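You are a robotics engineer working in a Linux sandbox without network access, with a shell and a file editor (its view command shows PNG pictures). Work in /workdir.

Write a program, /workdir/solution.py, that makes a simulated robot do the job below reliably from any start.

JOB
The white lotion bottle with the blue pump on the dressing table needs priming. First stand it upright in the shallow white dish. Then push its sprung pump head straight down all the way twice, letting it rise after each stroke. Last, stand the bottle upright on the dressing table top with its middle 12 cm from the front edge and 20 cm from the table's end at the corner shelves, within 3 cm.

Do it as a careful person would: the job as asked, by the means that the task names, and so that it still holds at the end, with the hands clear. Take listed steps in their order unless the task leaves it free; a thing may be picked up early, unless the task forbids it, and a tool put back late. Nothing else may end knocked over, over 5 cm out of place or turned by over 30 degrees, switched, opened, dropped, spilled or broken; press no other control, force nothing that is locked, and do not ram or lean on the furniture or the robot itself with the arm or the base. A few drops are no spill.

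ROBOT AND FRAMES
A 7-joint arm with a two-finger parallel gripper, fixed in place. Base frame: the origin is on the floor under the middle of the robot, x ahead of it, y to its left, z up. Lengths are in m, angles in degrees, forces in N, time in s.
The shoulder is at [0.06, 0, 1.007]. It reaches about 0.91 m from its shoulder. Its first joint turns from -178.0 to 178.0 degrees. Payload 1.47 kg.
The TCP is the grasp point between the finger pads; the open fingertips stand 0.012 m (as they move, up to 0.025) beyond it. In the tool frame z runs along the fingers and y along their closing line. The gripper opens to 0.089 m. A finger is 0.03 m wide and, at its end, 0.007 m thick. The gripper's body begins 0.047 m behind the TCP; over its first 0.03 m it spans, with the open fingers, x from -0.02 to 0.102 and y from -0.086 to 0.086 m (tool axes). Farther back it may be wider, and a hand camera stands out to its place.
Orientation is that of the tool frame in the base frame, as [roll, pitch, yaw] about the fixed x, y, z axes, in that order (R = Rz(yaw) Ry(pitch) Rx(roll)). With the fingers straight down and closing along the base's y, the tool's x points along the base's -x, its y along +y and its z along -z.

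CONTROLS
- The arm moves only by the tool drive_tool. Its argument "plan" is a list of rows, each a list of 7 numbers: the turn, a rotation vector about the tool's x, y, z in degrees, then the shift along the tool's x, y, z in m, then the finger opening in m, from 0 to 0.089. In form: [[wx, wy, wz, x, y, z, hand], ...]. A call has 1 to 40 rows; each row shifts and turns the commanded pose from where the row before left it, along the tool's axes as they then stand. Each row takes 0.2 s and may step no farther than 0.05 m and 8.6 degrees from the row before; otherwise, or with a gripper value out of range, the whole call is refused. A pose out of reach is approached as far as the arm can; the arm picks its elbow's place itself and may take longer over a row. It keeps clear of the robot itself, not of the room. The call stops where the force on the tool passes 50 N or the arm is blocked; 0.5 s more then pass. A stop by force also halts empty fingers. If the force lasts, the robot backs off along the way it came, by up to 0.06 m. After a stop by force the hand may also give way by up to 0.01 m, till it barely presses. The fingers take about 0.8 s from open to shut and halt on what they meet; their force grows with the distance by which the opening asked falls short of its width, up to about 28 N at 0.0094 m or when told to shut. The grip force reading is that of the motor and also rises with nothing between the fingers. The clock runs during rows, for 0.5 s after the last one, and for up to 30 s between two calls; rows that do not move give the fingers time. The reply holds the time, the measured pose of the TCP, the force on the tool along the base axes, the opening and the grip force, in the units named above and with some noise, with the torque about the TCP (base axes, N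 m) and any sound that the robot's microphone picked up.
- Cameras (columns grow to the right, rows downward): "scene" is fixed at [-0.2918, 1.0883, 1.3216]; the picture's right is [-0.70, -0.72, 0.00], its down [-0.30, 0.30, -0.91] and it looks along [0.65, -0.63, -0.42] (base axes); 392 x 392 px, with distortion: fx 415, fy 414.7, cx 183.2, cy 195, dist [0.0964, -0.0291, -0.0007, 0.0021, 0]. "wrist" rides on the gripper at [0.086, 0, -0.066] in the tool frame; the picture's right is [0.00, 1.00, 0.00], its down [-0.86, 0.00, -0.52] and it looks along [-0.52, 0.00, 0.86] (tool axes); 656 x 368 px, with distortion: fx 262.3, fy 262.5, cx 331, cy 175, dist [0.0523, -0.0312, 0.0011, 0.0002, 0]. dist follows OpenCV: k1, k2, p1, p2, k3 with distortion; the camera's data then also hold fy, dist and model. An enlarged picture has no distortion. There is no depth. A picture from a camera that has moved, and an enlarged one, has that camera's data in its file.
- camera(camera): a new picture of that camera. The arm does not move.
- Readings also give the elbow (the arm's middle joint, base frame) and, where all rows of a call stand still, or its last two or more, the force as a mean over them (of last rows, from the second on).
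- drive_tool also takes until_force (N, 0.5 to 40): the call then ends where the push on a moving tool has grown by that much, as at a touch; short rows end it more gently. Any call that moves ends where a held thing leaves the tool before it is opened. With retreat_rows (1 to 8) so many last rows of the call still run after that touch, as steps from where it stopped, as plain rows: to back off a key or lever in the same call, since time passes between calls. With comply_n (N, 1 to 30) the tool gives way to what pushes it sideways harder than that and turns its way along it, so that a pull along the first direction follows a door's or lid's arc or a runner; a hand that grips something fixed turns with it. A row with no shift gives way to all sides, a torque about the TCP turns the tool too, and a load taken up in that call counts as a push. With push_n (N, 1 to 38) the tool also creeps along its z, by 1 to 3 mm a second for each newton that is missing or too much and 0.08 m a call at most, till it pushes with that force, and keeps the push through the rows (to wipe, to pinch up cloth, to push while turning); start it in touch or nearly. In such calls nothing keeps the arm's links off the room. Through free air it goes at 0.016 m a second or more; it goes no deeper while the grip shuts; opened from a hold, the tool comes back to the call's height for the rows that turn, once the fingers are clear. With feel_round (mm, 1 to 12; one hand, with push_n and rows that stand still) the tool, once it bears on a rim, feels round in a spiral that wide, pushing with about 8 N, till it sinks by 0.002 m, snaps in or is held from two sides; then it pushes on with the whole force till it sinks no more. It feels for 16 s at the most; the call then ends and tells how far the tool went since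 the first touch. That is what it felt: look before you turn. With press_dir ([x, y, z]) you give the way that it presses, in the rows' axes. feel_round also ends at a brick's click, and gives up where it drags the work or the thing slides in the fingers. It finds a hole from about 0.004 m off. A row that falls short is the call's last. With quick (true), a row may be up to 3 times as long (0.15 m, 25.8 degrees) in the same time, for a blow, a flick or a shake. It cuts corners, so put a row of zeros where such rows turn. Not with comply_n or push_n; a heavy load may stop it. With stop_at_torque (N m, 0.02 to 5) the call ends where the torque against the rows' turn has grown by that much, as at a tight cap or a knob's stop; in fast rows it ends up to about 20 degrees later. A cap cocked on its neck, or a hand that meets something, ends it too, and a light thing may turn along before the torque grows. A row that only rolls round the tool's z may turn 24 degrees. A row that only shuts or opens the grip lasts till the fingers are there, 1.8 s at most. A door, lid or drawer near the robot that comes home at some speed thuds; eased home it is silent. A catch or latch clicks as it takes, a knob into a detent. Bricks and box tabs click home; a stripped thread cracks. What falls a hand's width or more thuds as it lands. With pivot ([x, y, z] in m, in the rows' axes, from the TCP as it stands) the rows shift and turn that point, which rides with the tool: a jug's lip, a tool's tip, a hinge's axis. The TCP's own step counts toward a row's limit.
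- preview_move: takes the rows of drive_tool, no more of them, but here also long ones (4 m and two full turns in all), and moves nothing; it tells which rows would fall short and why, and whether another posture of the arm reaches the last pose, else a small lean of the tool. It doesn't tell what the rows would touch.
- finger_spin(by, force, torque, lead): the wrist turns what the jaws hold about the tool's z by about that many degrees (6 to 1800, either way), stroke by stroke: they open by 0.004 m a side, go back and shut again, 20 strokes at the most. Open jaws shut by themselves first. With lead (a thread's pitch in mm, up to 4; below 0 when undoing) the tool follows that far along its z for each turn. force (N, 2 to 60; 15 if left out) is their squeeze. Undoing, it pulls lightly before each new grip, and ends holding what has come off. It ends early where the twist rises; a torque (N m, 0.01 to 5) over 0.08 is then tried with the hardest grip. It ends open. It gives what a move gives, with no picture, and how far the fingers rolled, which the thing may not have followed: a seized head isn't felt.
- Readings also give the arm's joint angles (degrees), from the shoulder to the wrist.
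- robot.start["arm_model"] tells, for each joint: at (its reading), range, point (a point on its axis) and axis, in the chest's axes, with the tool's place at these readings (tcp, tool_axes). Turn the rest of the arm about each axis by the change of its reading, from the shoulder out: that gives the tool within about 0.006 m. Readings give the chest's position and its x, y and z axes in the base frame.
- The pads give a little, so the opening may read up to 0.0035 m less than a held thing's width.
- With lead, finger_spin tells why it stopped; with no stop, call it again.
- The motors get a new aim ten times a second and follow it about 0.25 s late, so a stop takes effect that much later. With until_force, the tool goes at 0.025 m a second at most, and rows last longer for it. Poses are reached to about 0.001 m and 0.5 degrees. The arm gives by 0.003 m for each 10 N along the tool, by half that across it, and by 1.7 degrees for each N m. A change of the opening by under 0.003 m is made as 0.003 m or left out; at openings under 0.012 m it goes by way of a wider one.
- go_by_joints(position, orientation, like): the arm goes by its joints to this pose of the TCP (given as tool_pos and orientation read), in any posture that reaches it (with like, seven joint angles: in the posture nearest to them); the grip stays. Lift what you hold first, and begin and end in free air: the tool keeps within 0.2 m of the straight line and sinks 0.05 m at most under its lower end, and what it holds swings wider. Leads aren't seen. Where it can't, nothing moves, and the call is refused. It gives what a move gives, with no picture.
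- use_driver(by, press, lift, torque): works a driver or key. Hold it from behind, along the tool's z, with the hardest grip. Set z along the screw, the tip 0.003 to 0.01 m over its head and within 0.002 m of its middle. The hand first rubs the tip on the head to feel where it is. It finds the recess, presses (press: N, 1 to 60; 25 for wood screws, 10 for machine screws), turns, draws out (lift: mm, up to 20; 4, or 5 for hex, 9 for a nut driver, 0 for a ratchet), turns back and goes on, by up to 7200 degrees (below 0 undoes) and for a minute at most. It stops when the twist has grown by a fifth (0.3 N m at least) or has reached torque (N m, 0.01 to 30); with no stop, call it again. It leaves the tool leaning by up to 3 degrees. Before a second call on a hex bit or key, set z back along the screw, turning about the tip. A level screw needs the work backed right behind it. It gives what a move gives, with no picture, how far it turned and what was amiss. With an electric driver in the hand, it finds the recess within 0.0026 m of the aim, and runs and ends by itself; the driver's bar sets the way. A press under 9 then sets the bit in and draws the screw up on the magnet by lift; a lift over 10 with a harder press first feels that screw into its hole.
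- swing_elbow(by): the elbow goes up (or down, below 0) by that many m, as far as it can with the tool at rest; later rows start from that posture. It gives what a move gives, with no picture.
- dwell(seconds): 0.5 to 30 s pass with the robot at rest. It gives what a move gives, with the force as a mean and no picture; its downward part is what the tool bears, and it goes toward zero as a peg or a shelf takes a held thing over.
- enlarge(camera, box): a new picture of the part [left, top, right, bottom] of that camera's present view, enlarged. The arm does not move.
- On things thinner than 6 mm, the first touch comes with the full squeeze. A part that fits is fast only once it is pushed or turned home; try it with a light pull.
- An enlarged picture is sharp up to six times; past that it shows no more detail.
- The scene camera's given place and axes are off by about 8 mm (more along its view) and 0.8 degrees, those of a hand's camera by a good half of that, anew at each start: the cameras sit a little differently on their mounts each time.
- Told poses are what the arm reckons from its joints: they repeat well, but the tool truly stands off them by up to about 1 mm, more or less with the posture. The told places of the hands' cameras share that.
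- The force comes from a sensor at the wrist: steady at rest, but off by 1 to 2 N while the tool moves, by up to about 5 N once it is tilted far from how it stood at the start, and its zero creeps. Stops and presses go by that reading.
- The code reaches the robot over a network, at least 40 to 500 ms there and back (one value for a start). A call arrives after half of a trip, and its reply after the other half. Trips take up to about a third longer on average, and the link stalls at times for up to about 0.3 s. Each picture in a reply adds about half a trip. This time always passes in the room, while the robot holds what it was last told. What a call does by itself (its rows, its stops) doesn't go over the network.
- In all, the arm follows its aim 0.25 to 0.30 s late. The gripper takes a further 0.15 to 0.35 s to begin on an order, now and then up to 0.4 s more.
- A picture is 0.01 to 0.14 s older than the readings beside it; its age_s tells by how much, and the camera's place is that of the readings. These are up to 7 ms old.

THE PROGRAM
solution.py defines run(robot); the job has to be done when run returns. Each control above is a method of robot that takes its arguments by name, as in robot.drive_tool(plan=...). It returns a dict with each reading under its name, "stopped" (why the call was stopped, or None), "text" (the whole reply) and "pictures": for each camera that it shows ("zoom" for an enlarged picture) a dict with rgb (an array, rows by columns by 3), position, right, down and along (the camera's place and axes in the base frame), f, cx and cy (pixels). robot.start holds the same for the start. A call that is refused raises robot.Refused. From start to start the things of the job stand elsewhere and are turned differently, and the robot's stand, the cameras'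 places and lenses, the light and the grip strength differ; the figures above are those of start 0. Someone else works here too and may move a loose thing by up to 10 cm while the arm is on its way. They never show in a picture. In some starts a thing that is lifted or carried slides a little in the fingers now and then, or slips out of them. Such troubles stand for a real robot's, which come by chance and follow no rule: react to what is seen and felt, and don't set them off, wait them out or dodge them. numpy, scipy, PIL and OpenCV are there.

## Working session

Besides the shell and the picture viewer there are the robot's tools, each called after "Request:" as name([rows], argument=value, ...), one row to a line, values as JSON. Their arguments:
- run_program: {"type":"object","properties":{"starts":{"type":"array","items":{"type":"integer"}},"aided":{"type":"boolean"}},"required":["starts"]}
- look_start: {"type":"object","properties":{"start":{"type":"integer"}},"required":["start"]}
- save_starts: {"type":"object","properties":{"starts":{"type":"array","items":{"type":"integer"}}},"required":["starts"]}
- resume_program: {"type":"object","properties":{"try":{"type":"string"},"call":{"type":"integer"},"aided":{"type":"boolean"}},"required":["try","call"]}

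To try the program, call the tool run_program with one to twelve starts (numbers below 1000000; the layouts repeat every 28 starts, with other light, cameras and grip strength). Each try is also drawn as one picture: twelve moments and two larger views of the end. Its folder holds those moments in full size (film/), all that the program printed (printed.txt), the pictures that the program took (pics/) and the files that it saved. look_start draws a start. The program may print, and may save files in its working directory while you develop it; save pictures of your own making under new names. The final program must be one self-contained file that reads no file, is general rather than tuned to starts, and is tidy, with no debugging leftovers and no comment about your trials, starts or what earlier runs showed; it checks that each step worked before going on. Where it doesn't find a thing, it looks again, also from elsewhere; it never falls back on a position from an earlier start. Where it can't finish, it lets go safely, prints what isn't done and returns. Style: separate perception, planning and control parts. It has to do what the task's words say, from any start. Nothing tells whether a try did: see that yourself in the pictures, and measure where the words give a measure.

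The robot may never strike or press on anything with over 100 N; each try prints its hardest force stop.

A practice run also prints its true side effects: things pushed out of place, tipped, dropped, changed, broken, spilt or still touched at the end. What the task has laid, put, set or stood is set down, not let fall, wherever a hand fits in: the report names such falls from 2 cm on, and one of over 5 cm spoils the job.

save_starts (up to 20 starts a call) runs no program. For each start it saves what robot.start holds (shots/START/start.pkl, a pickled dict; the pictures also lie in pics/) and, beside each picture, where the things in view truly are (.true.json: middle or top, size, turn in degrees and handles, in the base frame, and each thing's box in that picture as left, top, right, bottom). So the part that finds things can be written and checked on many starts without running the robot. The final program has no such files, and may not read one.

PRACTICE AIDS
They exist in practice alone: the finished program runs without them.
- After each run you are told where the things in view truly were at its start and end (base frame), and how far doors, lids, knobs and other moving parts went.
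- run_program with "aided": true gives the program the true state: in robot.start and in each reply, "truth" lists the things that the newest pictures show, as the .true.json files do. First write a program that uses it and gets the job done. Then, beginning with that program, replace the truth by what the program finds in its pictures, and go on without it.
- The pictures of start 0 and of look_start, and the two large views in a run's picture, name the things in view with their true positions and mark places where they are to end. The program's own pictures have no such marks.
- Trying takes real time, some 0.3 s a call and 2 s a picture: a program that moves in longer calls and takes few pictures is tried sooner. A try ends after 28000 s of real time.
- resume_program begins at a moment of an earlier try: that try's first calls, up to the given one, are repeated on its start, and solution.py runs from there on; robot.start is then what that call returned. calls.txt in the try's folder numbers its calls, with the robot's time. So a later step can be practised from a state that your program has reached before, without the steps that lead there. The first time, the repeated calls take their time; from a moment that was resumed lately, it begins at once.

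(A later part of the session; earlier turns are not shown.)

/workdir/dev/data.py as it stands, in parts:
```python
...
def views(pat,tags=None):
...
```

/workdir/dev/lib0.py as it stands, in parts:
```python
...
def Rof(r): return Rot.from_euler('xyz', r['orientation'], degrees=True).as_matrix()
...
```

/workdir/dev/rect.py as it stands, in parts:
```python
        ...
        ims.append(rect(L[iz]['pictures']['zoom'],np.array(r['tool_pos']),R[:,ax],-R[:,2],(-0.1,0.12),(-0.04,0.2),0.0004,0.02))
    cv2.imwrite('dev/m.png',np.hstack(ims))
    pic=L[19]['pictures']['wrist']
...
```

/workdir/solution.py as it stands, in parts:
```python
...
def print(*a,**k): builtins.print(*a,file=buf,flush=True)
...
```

```bash
cd /workdir && cat solution.py && cat dev/data.py dev/learn.py dev/inhand.py
```

```text
import numpy as np, cv2, pickle
from scipy.spatial.transform import Rotation as Rot
def Rof(r): return Rot.from_euler('xyz', r['orientation'], degrees=True).as_matrix()
def side(az, tilt, up=True):
    a,t=np.radians(az),np.radians(tilt)
    z=np.array([np.cos(a)*np.cos(t),np.sin(a)*np.cos(t),-np.sin(t)])
    x=np.array([np.cos(a)*np.sin(t),np.sin(a)*np.sin(t),np.cos(t)])*(1 if up else -1)
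    return np.column_stack([x,np.cross(z,x),z])
def rpy(R): return Rot.from_matrix(R).as_euler('xyz',degrees=True).tolist()
def rows(p0,R0,p1,R1,hand,step=0.04,turn=7.5):
    w=Rot.from_matrix(R0.T@R1).as_rotvec()
    n=max(1,int(np.ceil(max(np.linalg.norm(p1-p0)/step,np.degrees(np.linalg.norm(w))/turn))))
    out=[]
    for i in range(n):
        Ri=R0@Rot.from_rotvec(w*i/n).as_matrix()
        out.append([*np.degrees(w/n),*(Ri.T@(p1-p0)/n),hand])
    return [[float(v) for v in r] for r in out]
def proj(pic,P):
    P=np.atleast_2d(P)-pic['position']; z=P@pic['along']; x=P@pic['right']/z; y=P@pic['down']/z
    d=pic.get('dist'); 
    if d is not None:
        r2=x*x+y*y; k=1+d[0]*r2+d[1]*r2*r2+d[4]*r2**3
        x,y=x*k+2*d[2]*x*y+d[3]*(r2+2*x*x), y*k+d[2]*(r2+2*y*y)+2*d[3]*x*y
    return np.column_stack([pic['cx']+pic['f']*x,pic['cy']+pic.get('fy',pic['f'])*y])
class A:
    def __init__(s,robot): s.r=robot; s.last=robot.start; s.log=[robot.start]; s.hand=0.089
    def take(s,r,tag=''):
        s.log.append(r)
        if 'tool_pos' in r: s.last=r
        print('##',tag,r['text'].replace('\n',' | '), list(r.get('pictures',{})))
        return r
    @property
    def p(s): return np.array(s.last['tool_pos'])
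    @property
    def R(s): return Rof(s.last)
    def move(s,p,R=None,hand=None,step=0.04,**k):
        if hand is not None: s.hand=hand
        R=s.R if R is None else R
        pl=rows(s.p,s.R,np.array(p,float),R,s.hand,step)
        print('want',np.round(p,4),np.round(rpy(R),1))
        for i in range(0,len(pl),40): r=s.take(s.r.drive_tool(plan=pl[i:i+40],**k),'move')
        return r
    def zoom(s,cam,P,half):
        pic=s.take(s.r.camera(camera=cam),'cam')['pictures'][cam]
        u,v=proj(pic,P)[0]; H,W=pic['rgb'].shape[:2]
        u=min(max(u,half),W-half); v=min(max(v,half),H-half)
        return s.take(s.r.enlarge(camera=cam,box=[int(u-half),int(v-half),int(u+half),int(v+half)]),'zoom')
    def save(s): pickle.dump(s.log,open('log.pkl','wb'))
def truth(r,name):
    for t in r['truth']:
        if t['name']==name: return t
SH=np.array([0.06,0.0]); TZ=0.735
def face(xy,back,h,tilt=15):
    d=np.array(xy[:2])-SH; az=np.arctan2(d[1],d[0]); e=d/np.linalg.norm(d)
    return np.array([*(np.array(xy[:2])-back*e),TZ+h]), side(np.degrees(az),tilt)
class B(A):
    def take(s,r,tag=''):
        s.log.append(r)
        if 'tool_pos' in r:
            s.last=r
            tr=[(t['name'][-6:],t.get('centre'),t.get('tilt'),t.get('now')) for t in r.get("truth",[]) if t["name"].startswith(("body","trinket"))]
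            print(len(s.log)-1,tag,'t',r['t'],r['tool_pos'],r['orientation'],'F',r['contact_force'],'M',r['moment'],'w',r['grip_width'],r['grip_force'],'q',r['joint angles'],r['stopped'],[l for l in r['text'].split('\n') if l.split(':')[0] not in ('t','tool_pos','orientation','contact_force','moment','grip_width','grip_force','joint angles','elbow','chest position','chest axes',"joints allow a turn about the tool's z of")])
        else:
            print(len(s.log)-1,tag,[(t['name'][-6:],t.get('centre'),t.get('tilt'),t.get('now')) for t in r.get("truth",[]) if t["name"].startswith(("body","trinket"))])
        return r
    def sync(s): s.cp,s.cR=s.p,s.R
    def go(s,pose,hand=None,step=0.04,still=0,**k):
        p,R=pose
        if hand is not None: s.hand=hand
        pl=rows(s.cp,s.cR,p,R,s.hand,step)+[[0,0,0,0,0,0,s.hand]]*still
        for i in range(0,len(pl),40):
            r=s.take(s.r.drive_tool(plan=pl[i:i+40],**k),'go%s'%np.round(p,4))
            if r['stopped']: s.sync(); return r
        s.cp,s.cR=p,R
        return r
    def cam(s,c='wrist'): return s.take(s.r.camera(camera=c),'cam '+c)
import builtins,io
BN='body lotion pump bottle'
buf=open('log.txt','w')
def print(*a,**k): builtins.print(*a,file=buf,flush=True)
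def run(robot):
    a=B(robot)
    try: job(robot,a)
    finally: a.save()
def job(robot,a):
    def cam(tag,c='wrist'):
        r=a.cam(c); r['tag']=tag; r['pose']=(a.p,a.R); r['w']=a.last['grip_width']; return r
    def tr(name,tag):
        r=cam(tag); t=truth(r,name) or truth(cam('scene','scene'),name); return np.array(t['centre'])
    T=truth(robot.start,'dressing table top'); y=np.radians(T['yaw']); u=np.array([np.cos(y),np.sin(y)]); v=np.array([-u[1],u[0]])
    G=np.array(T['top'][:2])-0.24*u-0.08*v
    az=np.radians(20)
    p,R=face(SH+0.8*np.array([np.cos(az),np.sin(az)]),0.38,0.40,15)
    a.take(robot.go_by_joints(position=p.tolist(),orientation=rpy(R),like=[20,-30,0,150,0,-15,0]),'gbj'); a.cp,a.cR=p,R
    cam('first')
    a.go(face(np.array(T['top'][:2])-0.1*u,0.33,0.38,20))
    D=tr('trinket dish','survey')
    a.go(face(G,0.22,0.30)); cam('goal')
    a.go(face(D,0.17,0.25)); D=tr('trinket dish','dish'); Bp=tr(BN,'dish2')
    def grasp(Bp,dz):
        a.go(face(Bp,0.15,0.25),hand=0.089); Bp=tr(BN,'bottle')
        for back in (0.09,0.09,0.09):
            a.go(face(Bp,back,0.10+dz)); B2=tr(BN,'near')
            if np.linalg.norm(B2-Bp)<0.002: break
            builtins.print('moved',Bp,B2); Bp=B2
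        a.go(face(Bp,0.004,0.10+dz),step=0.015); cam('around')
        a.go(face(Bp,0.004,0.10+dz),hand=0.0); cam('held')
        a.go(face(Bp,0.004,0.138),step=0.01,still=3); cam('lifted')
        return Bp
    def put(P,dz):
        a.go(face(P,0.004,0.138),step=0.02,still=3); r=cam('over')
        if dz:
            P2=tr('trinket dish','over')
            if np.linalg.norm(P2-P)>0.003:
                builtins.print('dish moved',P,P2); P=P2; a.go(face(P,0.004,0.138),step=0.02,still=3); cam('over')
        if a.last['grip_width']<0.06: builtins.print('lost'); return False
        a.go(face(P,0.004,0.09+dz),step=0.003,until_force=4); cam('down')
        a.go((a.cp,a.cR),hand=0.089); cam('released')
        a.go(face(P,0.09,0.10+dz),step=0.02); cam('near_after')
        a.go(face(P,0.15,0.25)); return True
    Bp=grasp(Bp,0)
    a.go(face((Bp+D)/2,0.004,0.138),step=0.02,still=3)
    D=tr('trinket dish','half')
    if not put(D,0.008):
        a.go((a.cp+[0,0,0.15],a.cR),hand=0.089); cam('lost'); a.take(robot.dwell(seconds=3)); cam('lost'); cam('lost','scene'); return
    Bp=tr(BN,'indish')
    a.go(face(Bp,0.15,0.25),hand=0.0)
    for s in range(2):
        a.go(face(Bp,0.0203,0.242),still=3); f0=a.last['contact_force'][2]
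        a.go(face(Bp,0.0203+0.001,0.219),step=0.004,still=2)
        f1=a.last['contact_force'][2]-f0; d1=0.969-a.p[2]
        fe=float(np.clip(f1*0.0135/d1*1.15+6,12,44))
        r=a.go(face(Bp,0.0203+0.006,0.219-0.06),step=0.003,until_force=min(40,fe-f1))
        dn=a.R.T@np.array([0,0,-1.])
        a.take(robot.drive_tool(plan=[[0,0,0,*(-0.01*dn).tolist(),0.0]]*3+[[0,0,0,0,0,0,0.0]]*2),'up'); a.sync()
        builtins.print('stroke f1 %.1f d1 %.4f fe %.1f depth %.4f pitch %.1f'%(f1,d1,fe,0.969-(a.p[2]-0.03),a.last['orientation'][1]),(r['stopped'] or '')[:45]); cam('stroke')
    a.go(face(Bp,0.15,0.25)); 
    Bp=grasp(Bp,0.008)
    if not put(G,0):
        a.go((a.cp+[0,0,0.15],a.cR),hand=0.089); cam('lost'); a.take(robot.dwell(seconds=3)); cam('lost'); cam('lost','scene'); return
    cam('end')
import sys; sys.path.insert(0,'dev')
from lib0 import *
import glob
def views(pat,tags=None):
    out=[]
    for d in sorted(glob.glob(pat)):
        L=pickle.load(open(d+'/log.pkl','rb'))
        T=truth(L[0],'dressing table top')
        for i,r in enumerate(L):
            if 'tag' in r and 'wrist' in r['pictures'] and (tags is None or r['tag'] in tags):
                out.append(dict(run=d.split('/')[-1],i=i,tag=r['tag'],pic=r['pictures']['wrist'],p=r['pose'][0],R=r['pose'][1],w=r['w'],T=T,
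                  B=truth(r,'body lotion pump bottle'),D=truth(r,'trinket dish'),P=truth(r,'body lotion pump bottle pump'),truth=r['truth']))
    return out
import sys; sys.path.insert(0,'dev')
from data import *
exec(open('src/a_head.py').read()+open('src/b_core.py').read())
from collections import defaultdict
CAMP=np.array([0.086,0,-0.066])
st=pickle.load(open('shots/0/start.pkl','rb'));R0=Rof(st);pw=st['pictures']['wrist']
CAMP=R0.T@(pw['position']-st['tool_pos']);CAMA=np.array([pw['right'],pw['down'],pw['along']])@R0
print(CAMP,CAMA)
def fingerview(pics):
    p=dict(pics[0]);p['rgb']=np.max([cv2.GaussianBlur(q['rgb'],(0,0),0.5) for q in pics],0);p.update(position=CAMP,right=CAMA[0],down=CAMA[1],along=CAMA[2]);return View(p)
def coarse(fv):
    P,T=finger_outline();best=None
    g=np.exp(np.minimum(fv.light,4.6));g=cv2.GaussianBlur(g,(0,0),1.5);gx,gy=cv2.Sobel(g,-1,1,0),cv2.Sobel(g,-1,0,1);G=np.dstack([gx,gy])
    q=fv.project(P);al=unit(fv.project(P+1e-4*T)-q);n=np.column_stack([al[:,1],-al[:,0]])
    s=np.arange(-0.013,0.0131,0.001);S=np.stack(np.meshgrid(s,s,s[::2]),-1).reshape(-1,3)
    q=fv.project(P[None]-(S@fv.told_axes)[:,None]);sc=np.abs((fv.sample(G,q)*n).sum(-1)).mean(1)
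    return np.r_[0,0,0,S[sc.argmax()]]
if __name__=='__main__':
  V=views('runs/009_*',['first','survey','goal','dish','bottle','near','end','indish'])
  runs=sorted({v['run'] for v in V}); mounts={}; FV={}
  for v in V: v['v']=View(v['pic'])
  for run in runs:
    FV[run]=fingerview([v['pic'] for v in V if v['run']==run and v['tag'] in('first','survey','goal','dish','bottle')][:5]); mounts[run]=coarse(FV[run])
  stats=defaultdict(list); fst=defaultdict(list)
  for run in runs:
    m=mounts[run];m0=m.copy()
    W=[v for v in V if v['run']==run]
    for reach in (7,5,3,2,2):
        obs=[]
        for v in W:
            w=v['v'];w.set_mount(m);b=None
            if v['B'] and v['B']['tilt']==0 and v['tag'] not in('first','goal','dish'):
                b=Bottle(np.array([*v['B']['centre'][:2],v['B']['foot_top_z'][0]]),UP)
                P,T=bottle_outline(w.position-b.foot);e,n,s,f=w.nearest_edges(P+b.foot,T,reach);obs.append((w,(P+b.foot)[f],e[f],n[f],'b',P[f]))
            if v['D'] and v['tag'] in('survey','goal','dish','first'):
                r=ring(120);P=at_height(v['D']['centre'],TABLE_Z+DISH_RIM[1])+DISH_RIM[0]*r;e,n,s,f=w.nearest_edges(P,np.cross(UP,r),reach);obs.append((w,P[f],e[f],n[f],'d',r[f]))
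        def res(x):
            o=[]
            for w,P,e,n,_,_ in obs: w.set_mount(x);o.append(((w.project(P)-e)*n).sum(1))
            return np.concatenate(o)
        m=solve(res,m,np.zeros(6),np.array([.01,.01,.01,.005,.005,.005]),reach/3)
    r=res(m);print(run,np.round(np.degrees(m[:3]),2),np.round(m[3:]*1e3,1),'coarse',m0[3:]*1e3,'inl',np.mean(abs(r)<1).round(2),np.median(abs(r)).round(2))
    mounts[run]=m
    for w,P,e,n,k,Q in obs:
        rr=((e-w.project(P))*n).sum(1); d=np.linalg.norm(P-w.position,axis=1)
        out=(Q*[1,1,0]); out=unit(out); sg=np.sign(((w.project(P+1e-3*out)-w.project(P))*n).sum(1))
        for a,q,dd,s_,p in zip(rr,Q,d,sg,P):
            if k=='b': stats['b%03d r%02d'%(int(q[2]*1000)//4*4 if not 12<q[2]*1000<108 else 50,round(np.hypot(*q[:2])*1000) if not 0.112<q[2]<0.152 else 0)].append(a*s_*dd/262*1e3)
            else: stats['d%d'%np.round(q[:2]@unit((p-w.position)[:2]))].append(a*s_*dd/262*1e3)
    fv=FV[run];fv.set_mount(m)
    for i,(a,b) in enumerate(FINGER_EDGES):
        for sgn in (1,-1):
            P=np.linspace(a,b,10)*[1,sgn,1];T=np.tile(unit((b-a)*[1,sgn,1]),(10,1));e,n,s,f=fv.nearest_edges(P,T,6,True)
            ax=2 if i==0 else 1
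            J=((fv.project(P+1e-4*np.eye(3)[ax]*(sgn if ax==1 else 1))-fv.project(P))*n).sum(1)/1e-4
            rr=((e-fv.project(P))*n).sum(1)/J*1e3
            fst[i,sgn].append((np.median(rr[:5]),np.median(rr[5:])))
  for k in sorted(stats): print(k,len(stats[k]),np.round(np.percentile(stats[k],[25,50,75]),2))
  for k in fst: print(k,np.round(np.median(fst[k],0),2),np.round(np.std(fst[k],0),2))
  pickle.dump(mounts,open('dev/mounts.pkl','wb'))
import sys; sys.path.insert(0,'dev')
from lib0 import *
import glob
for d in sys.argv[1:]:
    L=pickle.load(open(d+'/log.pkl','rb')); out=[]; last=None
    for r in L:
        if 'tool_pos' in r: last=r
        if r.get('tag') in ('held','lifted','half','over','down'):
            b=truth(r,'body lotion pump bottle'); p,R=r['pose']; di=truth(r,'trinket dish')
            e=R[:,2].copy();e[2]=0;e/=np.linalg.norm(e)
            if b:
                c=np.array(b['centre'])-p
                out.append('%s(%.0f,%.0f,%.0f t%d w%.1f g%.0f F%.1f)'%(r['tag'][0],c@e*1e3,c@R[:,1]*1e3,c[2]*1e3,b['tilt'],last['grip_width']*1e3,last['grip_force'],last['contact_force'][2]))
    print(d[-8:],' '.join(out))
```

```bash
cd /workdir && cat dev/mont.py dev/rect.py && python3 - <<'E'
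import sys; sys.path.insert(0,'dev')
from data import *
import os
os.makedirs('dev/t',exist_ok=True)
V=views('runs/009_start3')
print([(v['tag'],v['i']) for v in V])
ims=[]
for v in V:
    im=v['pic']['rgb'].copy(); cv2.putText(im,v['tag'],(5,20),0,0.7,(255,0,0),2); ims.append(im)
ims=ims[:15]
while len(ims)%3: ims.append(ims[0]*0)
M=np.vstack([np.hstack(ims[i:i+3]) for i in range(0,len(ims),3)])
cv2.imwrite('dev/m.png',M[...,::-1])
E
nproc; free -g
```

```text
import sys,cv2,numpy as np
out,cols,sc=sys.argv[1],int(sys.argv[2]),float(sys.argv[3])
ims=[cv2.imread(f) for f in sys.argv[4:]]
H=max(i.shape[0] for i in ims);W=max(i.shape[1] for i in ims)
L=[]
for f,i in zip(sys.argv[4:],ims):
    c=np.zeros((H,W,3),np.uint8);c[:i.shape[0],:i.shape[1]]=i
    c=cv2.resize(c,None,fx=sc,fy=sc,interpolation=cv2.INTER_CUBIC if sc>1 else cv2.INTER_AREA)
    cv2.putText(c,f.split('/')[-1][:-4],(3,14),0,0.45,(0,255,255),1);L.append(c)
while len(L)%cols:L.append(np.zeros_like(L[0]))
cv2.imwrite(out,np.vstack([np.hstack(L[i:i+cols]) for i in range(0,len(L),cols)]))
import sys; sys.path.insert(0,'dev')
from lib0 import *
def rect(pic,O,U,V,ur,vr,res,grid):
    us=np.arange(ur[0],ur[1],res); vs=np.arange(vr[1],vr[0],-res)
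    uu,vv=np.meshgrid(us,vs); P=O+uu.reshape(-1,1)*U+vv.reshape(-1,1)*V
    q=proj(pic,P).astype(np.float32).reshape(*uu.shape,2)
    im=cv2.remap(pic['rgb'][:,:,::-1].copy(),q[...,0],q[...,1],cv2.INTER_CUBIC)
    im=(255*(im/255.)**0.7).astype(np.uint8); ov=im.copy()
    for u in np.arange(np.ceil(ur[0]/grid)*grid,ur[1],grid):
        x=int(round((u-ur[0])/res)); cv2.line(ov,(x,0),(x,im.shape[0]),(0,255,0),1); cv2.putText(im,f'{u*1000:.0f}',(x+1,10),0,0.35,(0,0,255))
    for v in np.arange(np.ceil(vr[0]/grid)*grid,vr[1],grid):
        y=int(round((vr[1]-v)/res)); cv2.line(ov,(0,y),(im.shape[1],y),(0,255,0),1); cv2.putText(im,f'{v*1000:.0f}',(0,y-1),0,0.35,(0,0,255))
    return cv2.addWeighted(im,0.75,ov,0.25,0)
if __name__=='__main__':
    L=pickle.load(open('runs/004_start12/log.pkl','rb'))
    ims=[]
    for iz,im_,ax in ((7,5,0),(17,15,0),(10,8,1)):
        r=L[im_];R=Rof(r)
        ims.append(rect(L[iz]['pictures']['zoom'],np.array(r['tool_pos']),R[:,ax],-R[:,2],(-0.1,0.12),(-0.04,0.2),0.0004,0.02))
    cv2.imwrite('dev/m.png',np.hstack(ims))
    pic=L[19]['pictures']['wrist']
    u=np.array([1,-1,0])/2**.5;v=np.array([1,1,0])/2**.5
    a=rect(pic,np.array([0.594,0.538,0.735]),u,v,(-0.6,0.6),(-0.35,0.35),0.001,0.05)
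    z=L[2]['pictures']['zoom'];B=np.array([0.771,0.341,0.735]);d=B-z['position'];d[2]=0;d/=np.linalg.norm(d)
    b=rect(z,B,np.array([d[1],-d[0],0]),np.array([0,0,1.]),(-0.07,0.07),(-0.02,0.225),0.00035,0.01)
    h=min(a.shape[0],b.shape[0]);cv2.imwrite('dev/m2.png',np.hstack([a[:h],b[:h]]))
[('first', 2), ('survey', 4), ('goal', 6), ('dish', 8), ('dish2', 9), ('bottle', 11), ('near', 13), ('around', 15), ('held', 17), ('lifted', 19), ('half', 21), ('over', 23), ('over', 24), ('down', 26), ('released', 28), ('near_after', 30), ('indish', 32), ('stroke', 38), ('stroke', 43), ('bottle', 46), ('near', 48), ('around', 50), ('held', 52), ('lifted', 54), ('over', 56), ('down', 58), ('released', 60), ('near_after', 62), ('end', 64)]
2
               total        used        free      shared  buff/cache   available
Mem:               3           0           3           0           0           3
Swap:              0           0           0
```

View /workdir/dev/m.png

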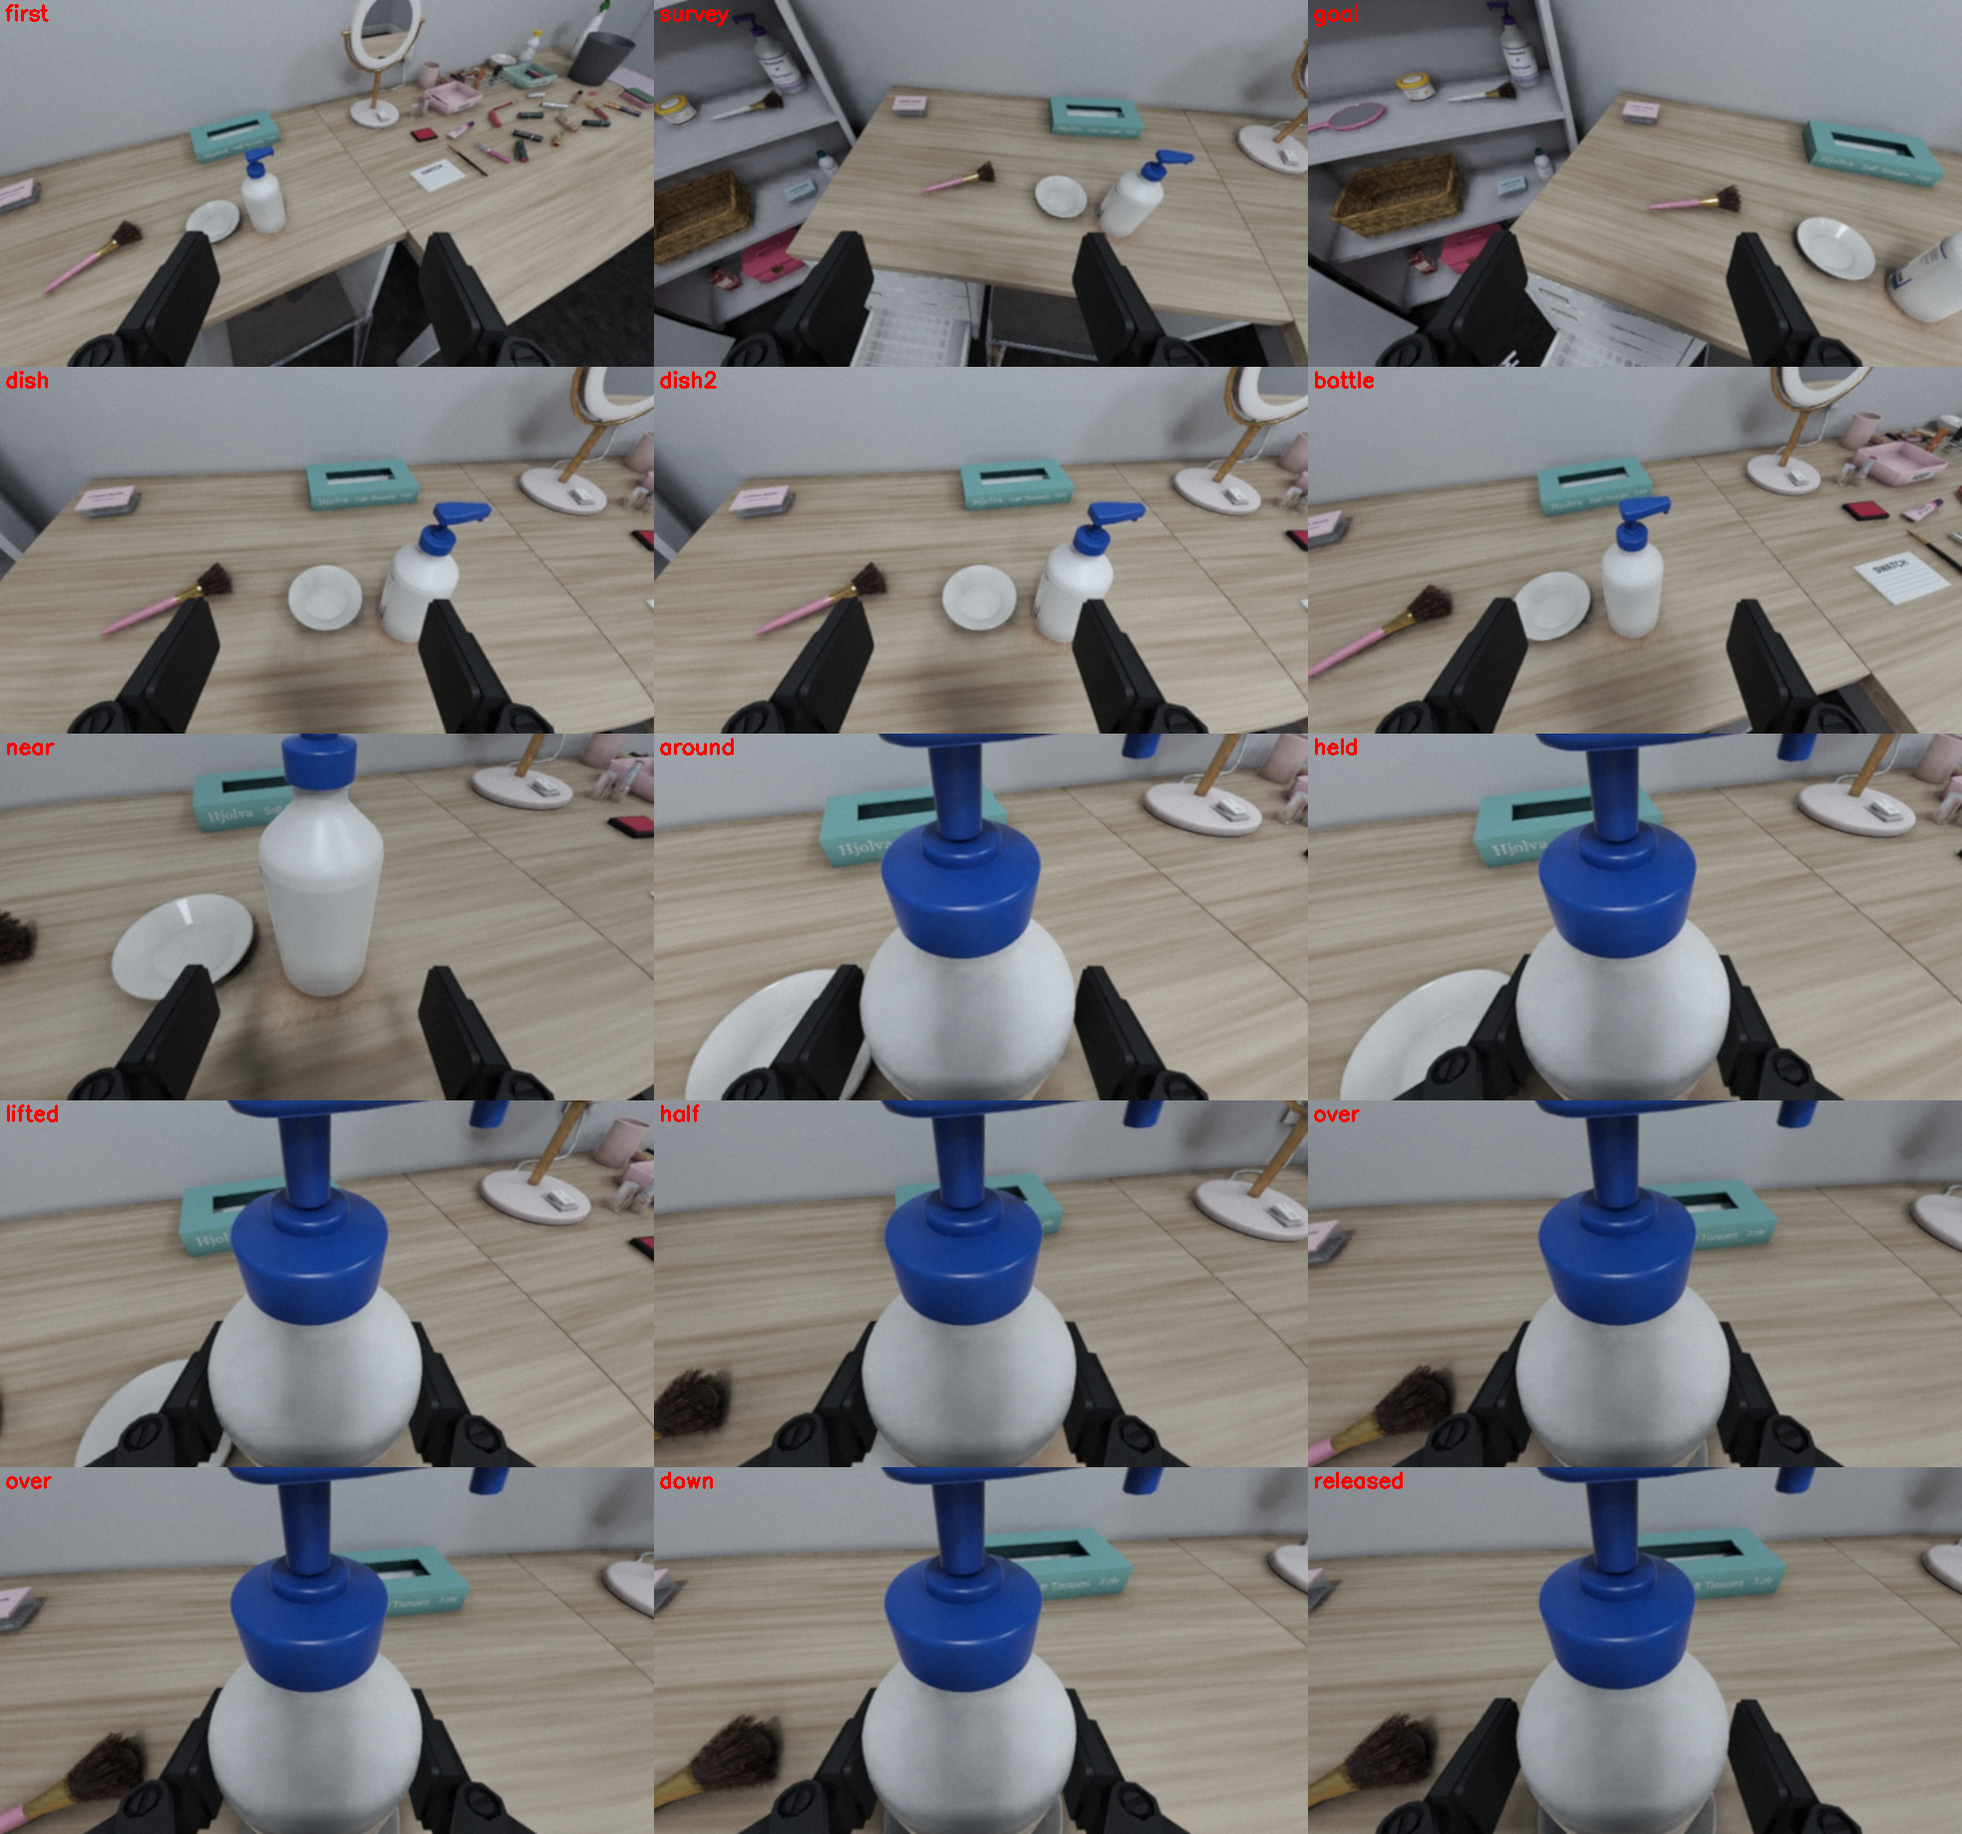

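```bash
cd /workdir && python3 - <<'E'
import sys; sys.path.insert(0,'dev')
from data import *
A=[]
for s in range(40):
    st=pickle.load(open(f'shots/{s}/start.pkl','rb'));R0=Rof(st);pw=st['pictures']['wrist']
    A.append(np.r_[R0.T@(np.array(pw['position'])-st['tool_pos']),(np.array([pw['right'],pw['down'],pw['along']])@R0).ravel(),pw['f'],pw['cx'],pw['cy']])
A=np.array(A);np.set_printoptions(suppress=True,precision=4,linewidth=200);print(A.mean(0));print(A.std(0))
V=views('runs/009_*',['near','first'])
A=np.array([np.r_[v['R'].T@(v['pic']['position']-v['p']),(np.array([v['pic'][k] for k in('right','down','along')])@v['R']).ravel()] for v in V]);print(A.mean(0));print(A.std(0))
print(V[0]['B']);print(V[0]['P']);print(V[0]['D']); print(V[0]['pic'].keys())
for v in V[::3]: print(v['P'])
E
sed -i 's/^def/def/' dev/learn.py; cat runs/009_start3/log.txt | head -30 | cut -c1-260
```

```text
[  0.0864  -0.0001  -0.0658  -0.0001   1.       0.0003  -0.8559   0.0001  -0.5172  -0.5172  -0.0003   0.8559 262.3    331.     175.    ]
[0.0005 0.0003 0.0006 0.001  0.     0.001  0.0005 0.0009 0.0009 0.0009 0.0011 0.0005 0.     0.     0.    ]
[ 0.086   0.0001 -0.0661  0.0008  1.     -0.0002 -0.8555  0.0006 -0.5179 -0.5179  0.0005  0.8555]
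[0.0004 0.0004 0.0003 0.0009 0.     0.0009 0.0006 0.001  0.0011 0.001  0.0008 0.0007]
{'name': 'body lotion pump bottle', 'centre': [0.737, 0.347, 0.823], 'size': [0.072, 0.072, 0.177], 'yaw': 109.0, 'tilt': 0, 'foot_top_z': [0.735, 0.912]}
{'name': 'body lotion pump bottle pump', 'centre': [0.741, 0.338, 0.933], 'handles': [[0.737, 0.347, 0.94]], 'moves': 'slides', 'axis': [0.0, 0.0, -1.0], 'now': -0.0, 'shut_open': [0.0, 0.013]}
{'name': 'trinket dish', 'centre': [0.635, 0.629, 0.747], 'size': [0.11, 0.11, 0.024], 'yaw': 125.0, 'tilt': 0, 'foot_top_z': [0.735, 0.759]}
dict_keys(['position', 'right', 'down', 'along', 'f', 'cx', 'cy', 'fy', 'dist', 'model', 'age_s', 'rgb'])
{'name': 'body lotion pump bottle pump', 'centre': [0.741, 0.338, 0.933], 'handles': [[0.737, 0.347, 0.94]], 'moves': 'slides', 'axis': [0.0, 0.0, -1.0], 'now': -0.0, 'shut_open': [0.0, 0.013]}
{'name': 'body lotion pump bottle pump', 'centre': [0.666, 0.445, 0.933], 'handles': [[0.656, 0.443, 0.94]], 'moves': 'slides', 'axis': [0.0, 0.0, -1.0], 'now': -0.0, 'shut_open': [0.0, 0.013]}
{'name': 'body lotion pump bottle pump', 'centre': [0.693, 0.35, 0.933], 'handles': [[0.7, 0.357, 0.94]], 'moves': 'slides', 'axis': [0.0, 0.0, -1.0], 'now': -0.0, 'shut_open': [0.0, 0.013]}
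{'name': 'body lotion pump bottle pump', 'centre': [0.696, 0.36, 0.933], 'handles': [[0.689, 0.366, 0.94]], 'moves': 'slides', 'axis': [0.0, 0.0, -1.0], 'now': -0.0, 'shut_open': [0.0, 0.013]}
{'name': 'body lotion pump bottle pump', 'centre': [0.668, 0.466, 0.933], 'handles': [[0.662, 0.458, 0.94]], 'moves': 'slides', 'axis': [0.0, 0.0, -1.0], 'now': -0.0, 'shut_open': [0.0, 0.013]}
{'name': 'body lotion pump bottle pump', 'centre': [0.689, 0.398, 0.933], 'handles': [[0.68, 0.393, 0.94]], 'moves': 'slides', 'axis': [0.0, 0.0, -1.0], 'now': -0.0, 'shut_open': [0.0, 0.013]}
{'name': 'body lotion pump bottle pump', 'centre': [0.756, 0.361, 0.933], 'handles': [[0.761, 0.352, 0.94]], 'moves': 'slides', 'axis': [0.0, 0.0, -1.0], 'now': -0.0, 'shut_open': [0.0, 0.013]}
{'name': 'body lotion pump bottle pump', 'centre': [0.605, 0.506, 0.933], 'handles': [[0.615, 0.508, 0.94]], 'moves': 'slides', 'axis': [0.0, 0.0, -1.0], 'now': -0.0, 'shut_open': [0.0, 0.013]}
{'name': 'body lotion pump bottle pump', 'centre': [0.611, 0.451, 0.933], 'handles': [[0.62, 0.453, 0.94]], 'moves': 'slides', 'axis': [0.0, 0.0, -1.0], 'now': -0.0, 'shut_open': [0.0, 0.013]}
{'name': 'body lotion pump bottle pump', 'centre': [0.822, -0.288, 0.933], 'handles': [[0.821, -0.278, 0.94]], 'moves': 'slides', 'axis': [0.0, 0.0, -1.0], 'now': -0.0, 'shut_open': [0.0, 0.013]}
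1 gbj t 3.3 [0.4548, 0.1432, 1.1354] [179.9, -74.9, 20.2] F [0.9, 0.0, -5.0] M [0.24, -0.63, 0.03] w 0.0887 0.2 q [23.4, -43.7, 0.2, 167.8, 10.2, -19.3, -8.6] None []
2 cam wrist [('bottle', [0.689, 0.366, 0.823], 0, None), ('t dish', [0.637, 0.47, 0.747], 0, None), ('e pump', [0.696, 0.36, 0.933], None, -0.0)]
3 go[0.3232 0.3453 1.115 ] t 5.8 [0.3233, 0.3455, 1.1151] [179.5, -70.1, 52.8] F [1.0, 1.1, -3.2] M [0.3, -0.22, 0.0] w 0.0887 0.0 q [53.1, -39.5, 1.6, 165.5, 5.7, -16.1, -4.0] None []
4 cam wrist [('bottle', [0.689, 0.366, 0.823], 0, None), ('t dish', [0.637, 0.47, 0.747], 0, None), ('e pump', [0.696, 0.36, 0.933], None, -0.0)]
5 go[0.2736 0.4513 1.035 ] t 7.7 [0.2734, 0.4515, 1.0343] [179.3, -75.0, 65.1] F [0.9, 1.7, -3.5] M [0.4, -0.19, 0.02] w 0.0887 0.0 q [63.4, -4.9, 1.7, 160.1, 0.8, -50.2, -0.4] None []
6 cam wrist [('bottle', [0.689, 0.366, 0.823], 0, None), ('t dish', [0.637, 0.47, 0.747], 0, None), ('e pump', [0.696, 0.36, 0.933], None, -0.0)]
7 go[0.5052 0.3626 0.985 ] t 10.1 [0.506, 0.363, 0.985] [179.8, -75.0, 39.4] F [1.0, 0.8, -4.3] M [0.37, -0.44, 0.0] w 0.0887 0.0 q [50.9, 16.5, -13.1, 144.8, -2.2, -56.0, 4.5] None []
8 cam wrist [('bottle', [0.689, 0.366, 0.823], 0, None), ('t dish', [0.637, 0.47, 0.747], 0, None), ('e pump', [0.696, 0.36, 0.933], None, -0.0)]
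9 cam wrist [('bottle', [0.689, 0.366, 0.823], 0, None), ('t dish', [0.637, 0.47, 0.747], 0, None), ('e pump', [0.696, 0.36, 0.933], None, -0.0)]
10 go[0.5594 0.2906 0.985 ] t 12.1 [0.5603, 0.2904, 0.9846] [-179.9, -75.0, 30.1] F [1.2, 0.4, -5.3] M [0.36, -0.59, 0.0] w 0.0887 0.0 q [44.9, 17.2, -16.5, 144.1, -2.8, -55.8, 6.0] None []
11 cam wrist [('bottle', [0.689, 0.366, 0.823], 0, None), ('t dish', [0.637, 0.47, 0.747], 0, None), ('e pump', [0.696, 0.36, 0.933], None, -0.0)]
12 go[0.6112 0.3207 0.835 ] t 14.2 [0.612, 0.3214, 0.835] [-179.7, -75.1, 29.8] F [1.2, 0.2, -4.8] M [0.32, -0.54, 0.04] w 0.0887 0.1 q [41.5, 51.2, -13.3, 122.2, 0.2, -67.4, 10.7] None []
13 cam wrist [('bottle', [0.689, 0.366, 0.823], 0, None), ('t dish', [0.637, 0.47, 0.747], 0, None), ('e pump', [0.696, 0.36, 0.933], None, -0.0)]
14 go[0.6855 0.364  0.835 ] t 16.5 [0.6857, 0.3643, 0.8346] [-179.8, -75.0, 29.9] F [0.8, 0.1, -4.9] M [0.34, -0.58, 0.04] w 0.0887 0.1 q [39.2, 58.4, -12.4, 102.3, -0.4, -54.9, 11.1] None []
15 cam wrist [('bottle', [0.689, 0.366, 0.823], 0, None), ('t dish', [0.637, 0.47, 0.747], 0, None), ('e pump', [0.696, 0.36, 0.933], None, -0.0)]
16 go[0.6855 0.364  0.835 ] t 18.9 [0.6853, 0.3642, 0.8349] [180.0, -75.0, 30.1] F [1.1, 0.9, -3.9] M [0.26, -0.47, -0.02] w 0.0716 27.3 q [39.2, 58.3, -12.5, 102.5, -0.4, -55.0, 11.1] None ['mean force: [0.84, 0.52, -4.68]']
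17 cam wrist [('bottle', [0.689, 0.366, 0.824], 0, None), ('t dish', [0.637, 0.47, 0.747], 0, None), ('e pump', [0.696, 0.359, 0.933], None, -0.0)]
18 go[0.6855 0.364  0.873 ] t 21.4 [0.6854, 0.3641, 0.873] [180.0, -74.9, 30.1] F [0.9, 0.5, -9.0] M [0.3, -0.52, -0.01] w 0.0716 27.4 q [39.4, 52.1, -12.6, 105.9, -1.5, -52.2, 10.9] None ['mean force: [0.97, 0.61, -8.94]']
19 cam wrist [('bottle', [0.689, 0.366, 0.861], 0, None), ('t dish', [0.637, 0.47, 0.747], 0, None), ('e pump', [0.696, 0.359, 0.971], None, -0.0)]
20 go[0.6597 0.4157 0.873 ] t 23.7 [0.6599, 0.4157, 0.8726] [179.8, -74.8, 35.0] F [1.1, 0.8, -9.0] M [0.35, -0.49, 0.0] w 0.0716 27.5 q [43.8, 52.7, -12.8, 104.3, -2.0, -51.2, 11.3] None ['mean force: [1.01, 0.84, -9.18]']
21 cam wrist [('bottle', [0.663, 0.418, 0.861], 0, None), ('t dish', [0.637, 0.47, 0.747], 0, None), ('e pump', [0.671, 0.412, 0.971], None, -0.0)]
22 go[0.6339 0.4675 0.873 ] t 26.0 [0.6337, 0.4675, 0.8724] [179.8, -75.0, 39.2] F [1.1, 0.7, -9.0] M [0.39, -0.47, 0.01] w 0.0716 27.4 q [47.0, 53.9, -11.0, 101.5, -1.2, -49.9, 9.7] None ['mean force: [1.09, 0.9, -8.91]']
23 cam wrist [('bottle', [0.637, 0.47, 0.861], 0, None), ('t dish', [0.637, 0.47, 0.747], 0, None), ('e pump', [0.645, 0.464, 0.971], None, -0.0)]
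24 cam wrist [('bottle', [0.637, 0.47, 0.861], 0, None), ('t dish', [0.637, 0.47, 0.747], 0, None), ('e pump', [0.645, 0.464, 0.971], None, -0.0)]
25 go[0.6339 0.4675 0.833 ] t 29.9 [0.6348, 0.4675, 0.843] [180.0, -75.0, 39.0] F [1.3, 1.2, -7.3] M [0.41, -0.47, -0.03] w 0.0716 27.9 q [46.4, 58.6, -10.5, 98.7, -0.5, -51.8, 9.4] stopped in row 13: the force on the tool changed by as much as was asked; the 
26 cam wrist [('bottle', [0.638, 0.47, 0.832], 0, None), ('t dish', [0.637, 0.47, 0.747], 0, None), ('e pump', [0.646, 0.464, 0.941], None, -0.0)]
27 go[0.6348 0.4675 0.843 ] t 31.6 [0.634, 0.4668, 0.8431] [180.0, -75.0, 39.0] F [1.0, 1.0, -4.5] M [0.36, -0.46, -0.02] w 0.0887 0.1 q [46.4, 58.5, -10.5, 99.0, -0.5, -52.0, 9.4] None ['mean force: [1.06, 1.03, -5.48]']
28 cam wrist [('bottle', [0.638, 0.47, 0.831], 0, None), ('t dish', [0.637, 0.47, 0.747], 0, None), ('e pump', [0.646, 0.464, 0.941], None, -0.0)]
29 go[0.5672 0.4132 0.843 ] t 33.7 [0.5659, 0.4124, 0.8435] [179.9, -75.0, 39.5] F [1.3, 0.9, -4.4] M [0.36, -0.43, 0.01] w 0.0887 0.2 q [47.6, 50.2, -10.4, 120.1, -0.6, -64.7, 8.3] None []
30 cam wrist [('bottle', [0.638, 0.47, 0.831], 0, None), ('t dish', [0.637, 0.47, 0.747], 0, None), ('e pump', [0.646, 0.464, 0.941], None, -0.0)]
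```

```bash
cd /workdir && python3 dev/inhand.py runs/009_start{1,2,3,4,5,6,7,8,9,10}; grep -h -A3 -i "slip\|thud\|left the" runs/009_*/log.txt | cut -c1-400 | head -20; ls runs/009_start7; cat runs/009_start7/printed.txt | cut -c1-300 | tail -20
```

```text
9_start1 h(4,-1,-11 t0 w70.8 g28 F1.5) l(4,-1,-12 t0 w70.8 g28 F-3.2) h(3,-0,-12 t0 w70.8 g28 F-3.4) o(4,-1,-11 t0 w70.8 g28 F-3.8) o(4,-1,-11 t0 w70.8 g28 F-3.8) d(4,-0,-11 t0 w70.8 g28 F-1.7) h(4,-0,-12 t0 w70.8 g28 F2.1) l(5,-0,-12 t0 w70.8 g28 F-3.8) o(4,0,-12 t0 w70.8 g28 F-4.1) d(5,-1,-12 t0 w70.8 g28 F-1.8)
9_start2 h(4,0,-11 t0 w71.2 g28 F-3.0) l(6,-1,-45 t0 w70.8 g26 F-7.6) h(6,-0,-45 t0 w70.8 g26 F-7.3) o(5,0,-45 t1 w70.8 g26 F-7.2) o(5,0,-45 t1 w70.8 g26 F-7.2) o(4,1,-46 t2 w70.8 g26 F-7.1) d(4,-0,-45 t2 w70.8 g26 F-4.8) h(8,0,-20 t0 w70.8 g28 F-2.7) l(8,0,-20 t0 w70.8 g28 F-6.9) o(8,-0,-26 t3 w70.8 g28 F-6.4) d(8,0,-25 t2 w70.8 g28 F-4.3)
9_start3 h(4,0,-11 t0 w71.6 g27 F-3.9) l(4,0,-12 t0 w71.6 g27 F-9.0) h(4,-0,-12 t0 w71.6 g28 F-9.0) o(4,0,-11 t0 w71.6 g27 F-9.0) o(4,0,-11 t0 w71.6 g27 F-9.0) d(4,0,-11 t0 w71.6 g28 F-7.3) h(4,0,-12 t0 w71.6 g28 F-4.8) l(4,0,-11 t0 w71.6 g28 F-8.8) o(4,0,-14 t0 w71.2 g27 F-8.2) d(4,0,-13 t0 w71.2 g28 F-6.0)
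9_start4 h(4,1,-11 t0 w70.9 g28 F0.3) l(4,1,-12 t0 w70.9 g28 F-4.0) h(4,-0,-12 t0 w70.9 g28 F-3.8) o(4,0,-11 t0 w70.9 g27 F-3.7) o(4,0,-11 t0 w70.9 g27 F-3.7) d(4,-0,-11 t0 w70.9 g28 F-2.1) h(3,0,-12 t0 w70.9 g28 F0.8) l(4,1,-11 t0 w70.9 g28 F-3.8) o(4,2,-36 t4 w71.6 g28 F-3.6) d(4,2,-36 t4 w71.6 g28 F-1.9)
9_start5 h(4,0,-11 t0 w71.3 g23 F0.1) l(4,0,-12 t0 w71.3 g24 F-4.3) h(5,0,-12 t0 w71.3 g24 F-4.2) o(4,0,-12 t0 w71.3 g23 F-4.4) o(4,0,-12 t0 w71.3 g23 F-4.4) d(4,0,-11 t0 w71.3 g24 F-2.2) h(4,0,-13 t0 w71.3 g24 F-0.1) l(4,1,-12 t0 w71.3 g24 F-4.5) o(4,1,-13 t0 w71.3 g24 F-4.3) d(4,0,-12 t0 w71.3 g24 F-2.6)
9_start6 h(4,-0,-11 t0 w71.3 g27 F-0.9) l(4,-0,-11 t0 w71.3 g28 F-5.5) h(4,-1,-12 t0 w71.3 g28 F-5.5) o(4,0,-12 t0 w71.3 g28 F-5.5) o(4,0,-12 t0 w71.3 g28 F-5.5) d(4,-0,-11 t0 w71.3 g28 F-3.2) h(4,-0,-12 t0 w71.3 g28 F-1.1) l(4,-0,-11 t0 w71.3 g28 F-5.4) o(4,0,-12 t0 w71.3 g28 F-5.0) d(3,-1,-11 t0 w71.3 g27 F-3.4)
9_start7 h(4,0,-12 t0 w70.8 g28 F1.4) l(7,1,-40 t0 w70.8 g28 F-3.3) h(6,0,-41 t0 w70.8 g28 F-3.4) o(7,1,-40 t1 w70.8 g27 F-3.5) o(7,1,-40 t1 w70.8 g27 F-3.5) o(7,0,-41 t1 w70.8 g28 F-3.5) d(7,0,-40 t0 w70.8 g28 F-1.5) h(5,1,-19 t0 w70.8 g28 F2.1) l(5,1,-21 t0 w70.8 g28 F-3.2) o(5,1,-20 t0 w70.8 g28 F-3.3) d(5,1,-21 t0 w70.8 g28 F-0.6)
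9_start8 h(4,0,-12 t0 w70.8 g20 F2.8) l(4,-0,-12 t0 w70.8 g21 F-2.3) h(4,0,-13 t0 w70.8 g21 F-2.6) o(4,0,-13 t0 w70.8 g21 F-2.5) o(4,0,-13 t0 w70.8 g21 F-2.5) d(4,-0,-12 t0 w70.8 g21 F-1.3) h(4,-1,-11 t0 w70.8 g21 F1.8) l(5,-0,-12 t0 w70.8 g21 F-2.6) o(4,0,-12 t0 w70.8 g20 F-3.0) d(4,-0,-11 t0 w70.8 g21 F-1.2)
9_start9 h(4,0,-11 t0 w70.8 g28 F-1.0) l(4,1,-12 t0 w70.8 g27 F-5.9) h(4,0,-12 t0 w70.8 g28 F-5.6) o(4,1,-12 t0 w70.8 g28 F-5.8) o(4,1,-12 t0 w70.8 g28 F-5.8) d(4,0,-11 t0 w70.8 g27 F-3.4) h(5,1,-12 t0 w70.8 g27 F-1.2) l(5,1,-12 t0 w70.8 g28 F-5.5) o(5,1,-26 t1 w70.8 g28 F-5.4) d(5,1,-25 t1 w70.8 g27 F-3.3)
_start10 h(4,1,-11 t0 w71.3 g28 F1.7) l(5,-0,-11 t0 w71.3 g28 F-4.2) h(5,0,-11 t0 w71.3 g28 F-4.0) o(4,0,-12 t0 w71.3 g28 F-3.9) o(4,0,-12 t0 w71.3 g28 F-3.9) d(5,-0,-11 t0 w71.3 g28 F-1.7) h(4,0,-12 t0 w71.6 g28 F0.5) l(5,-0,-12 t0 w71.6 g28 F-3.9) o(5,-0,-12 t0 w71.6 g28 F-3.9) d(5,-0,-11 t0 w71.6 g28 F-2.0)
calls.txt
film
film.png
log.pkl
log.txt
pics
printed.txt
solution.py
dish moved [0.467 0.595 0.747] [0.388 0.637 0.747]
stroke f1 4.2 d1 0.0110 fe 12.0 depth 0.0160 pitch -75.1 stopped in row 7: the force on the tool chang
stroke f1 5.3 d1 0.0112 fe 13.3 depth 0.0162 pitch -75.0 stopped in row 7: the force on the tool chang
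```

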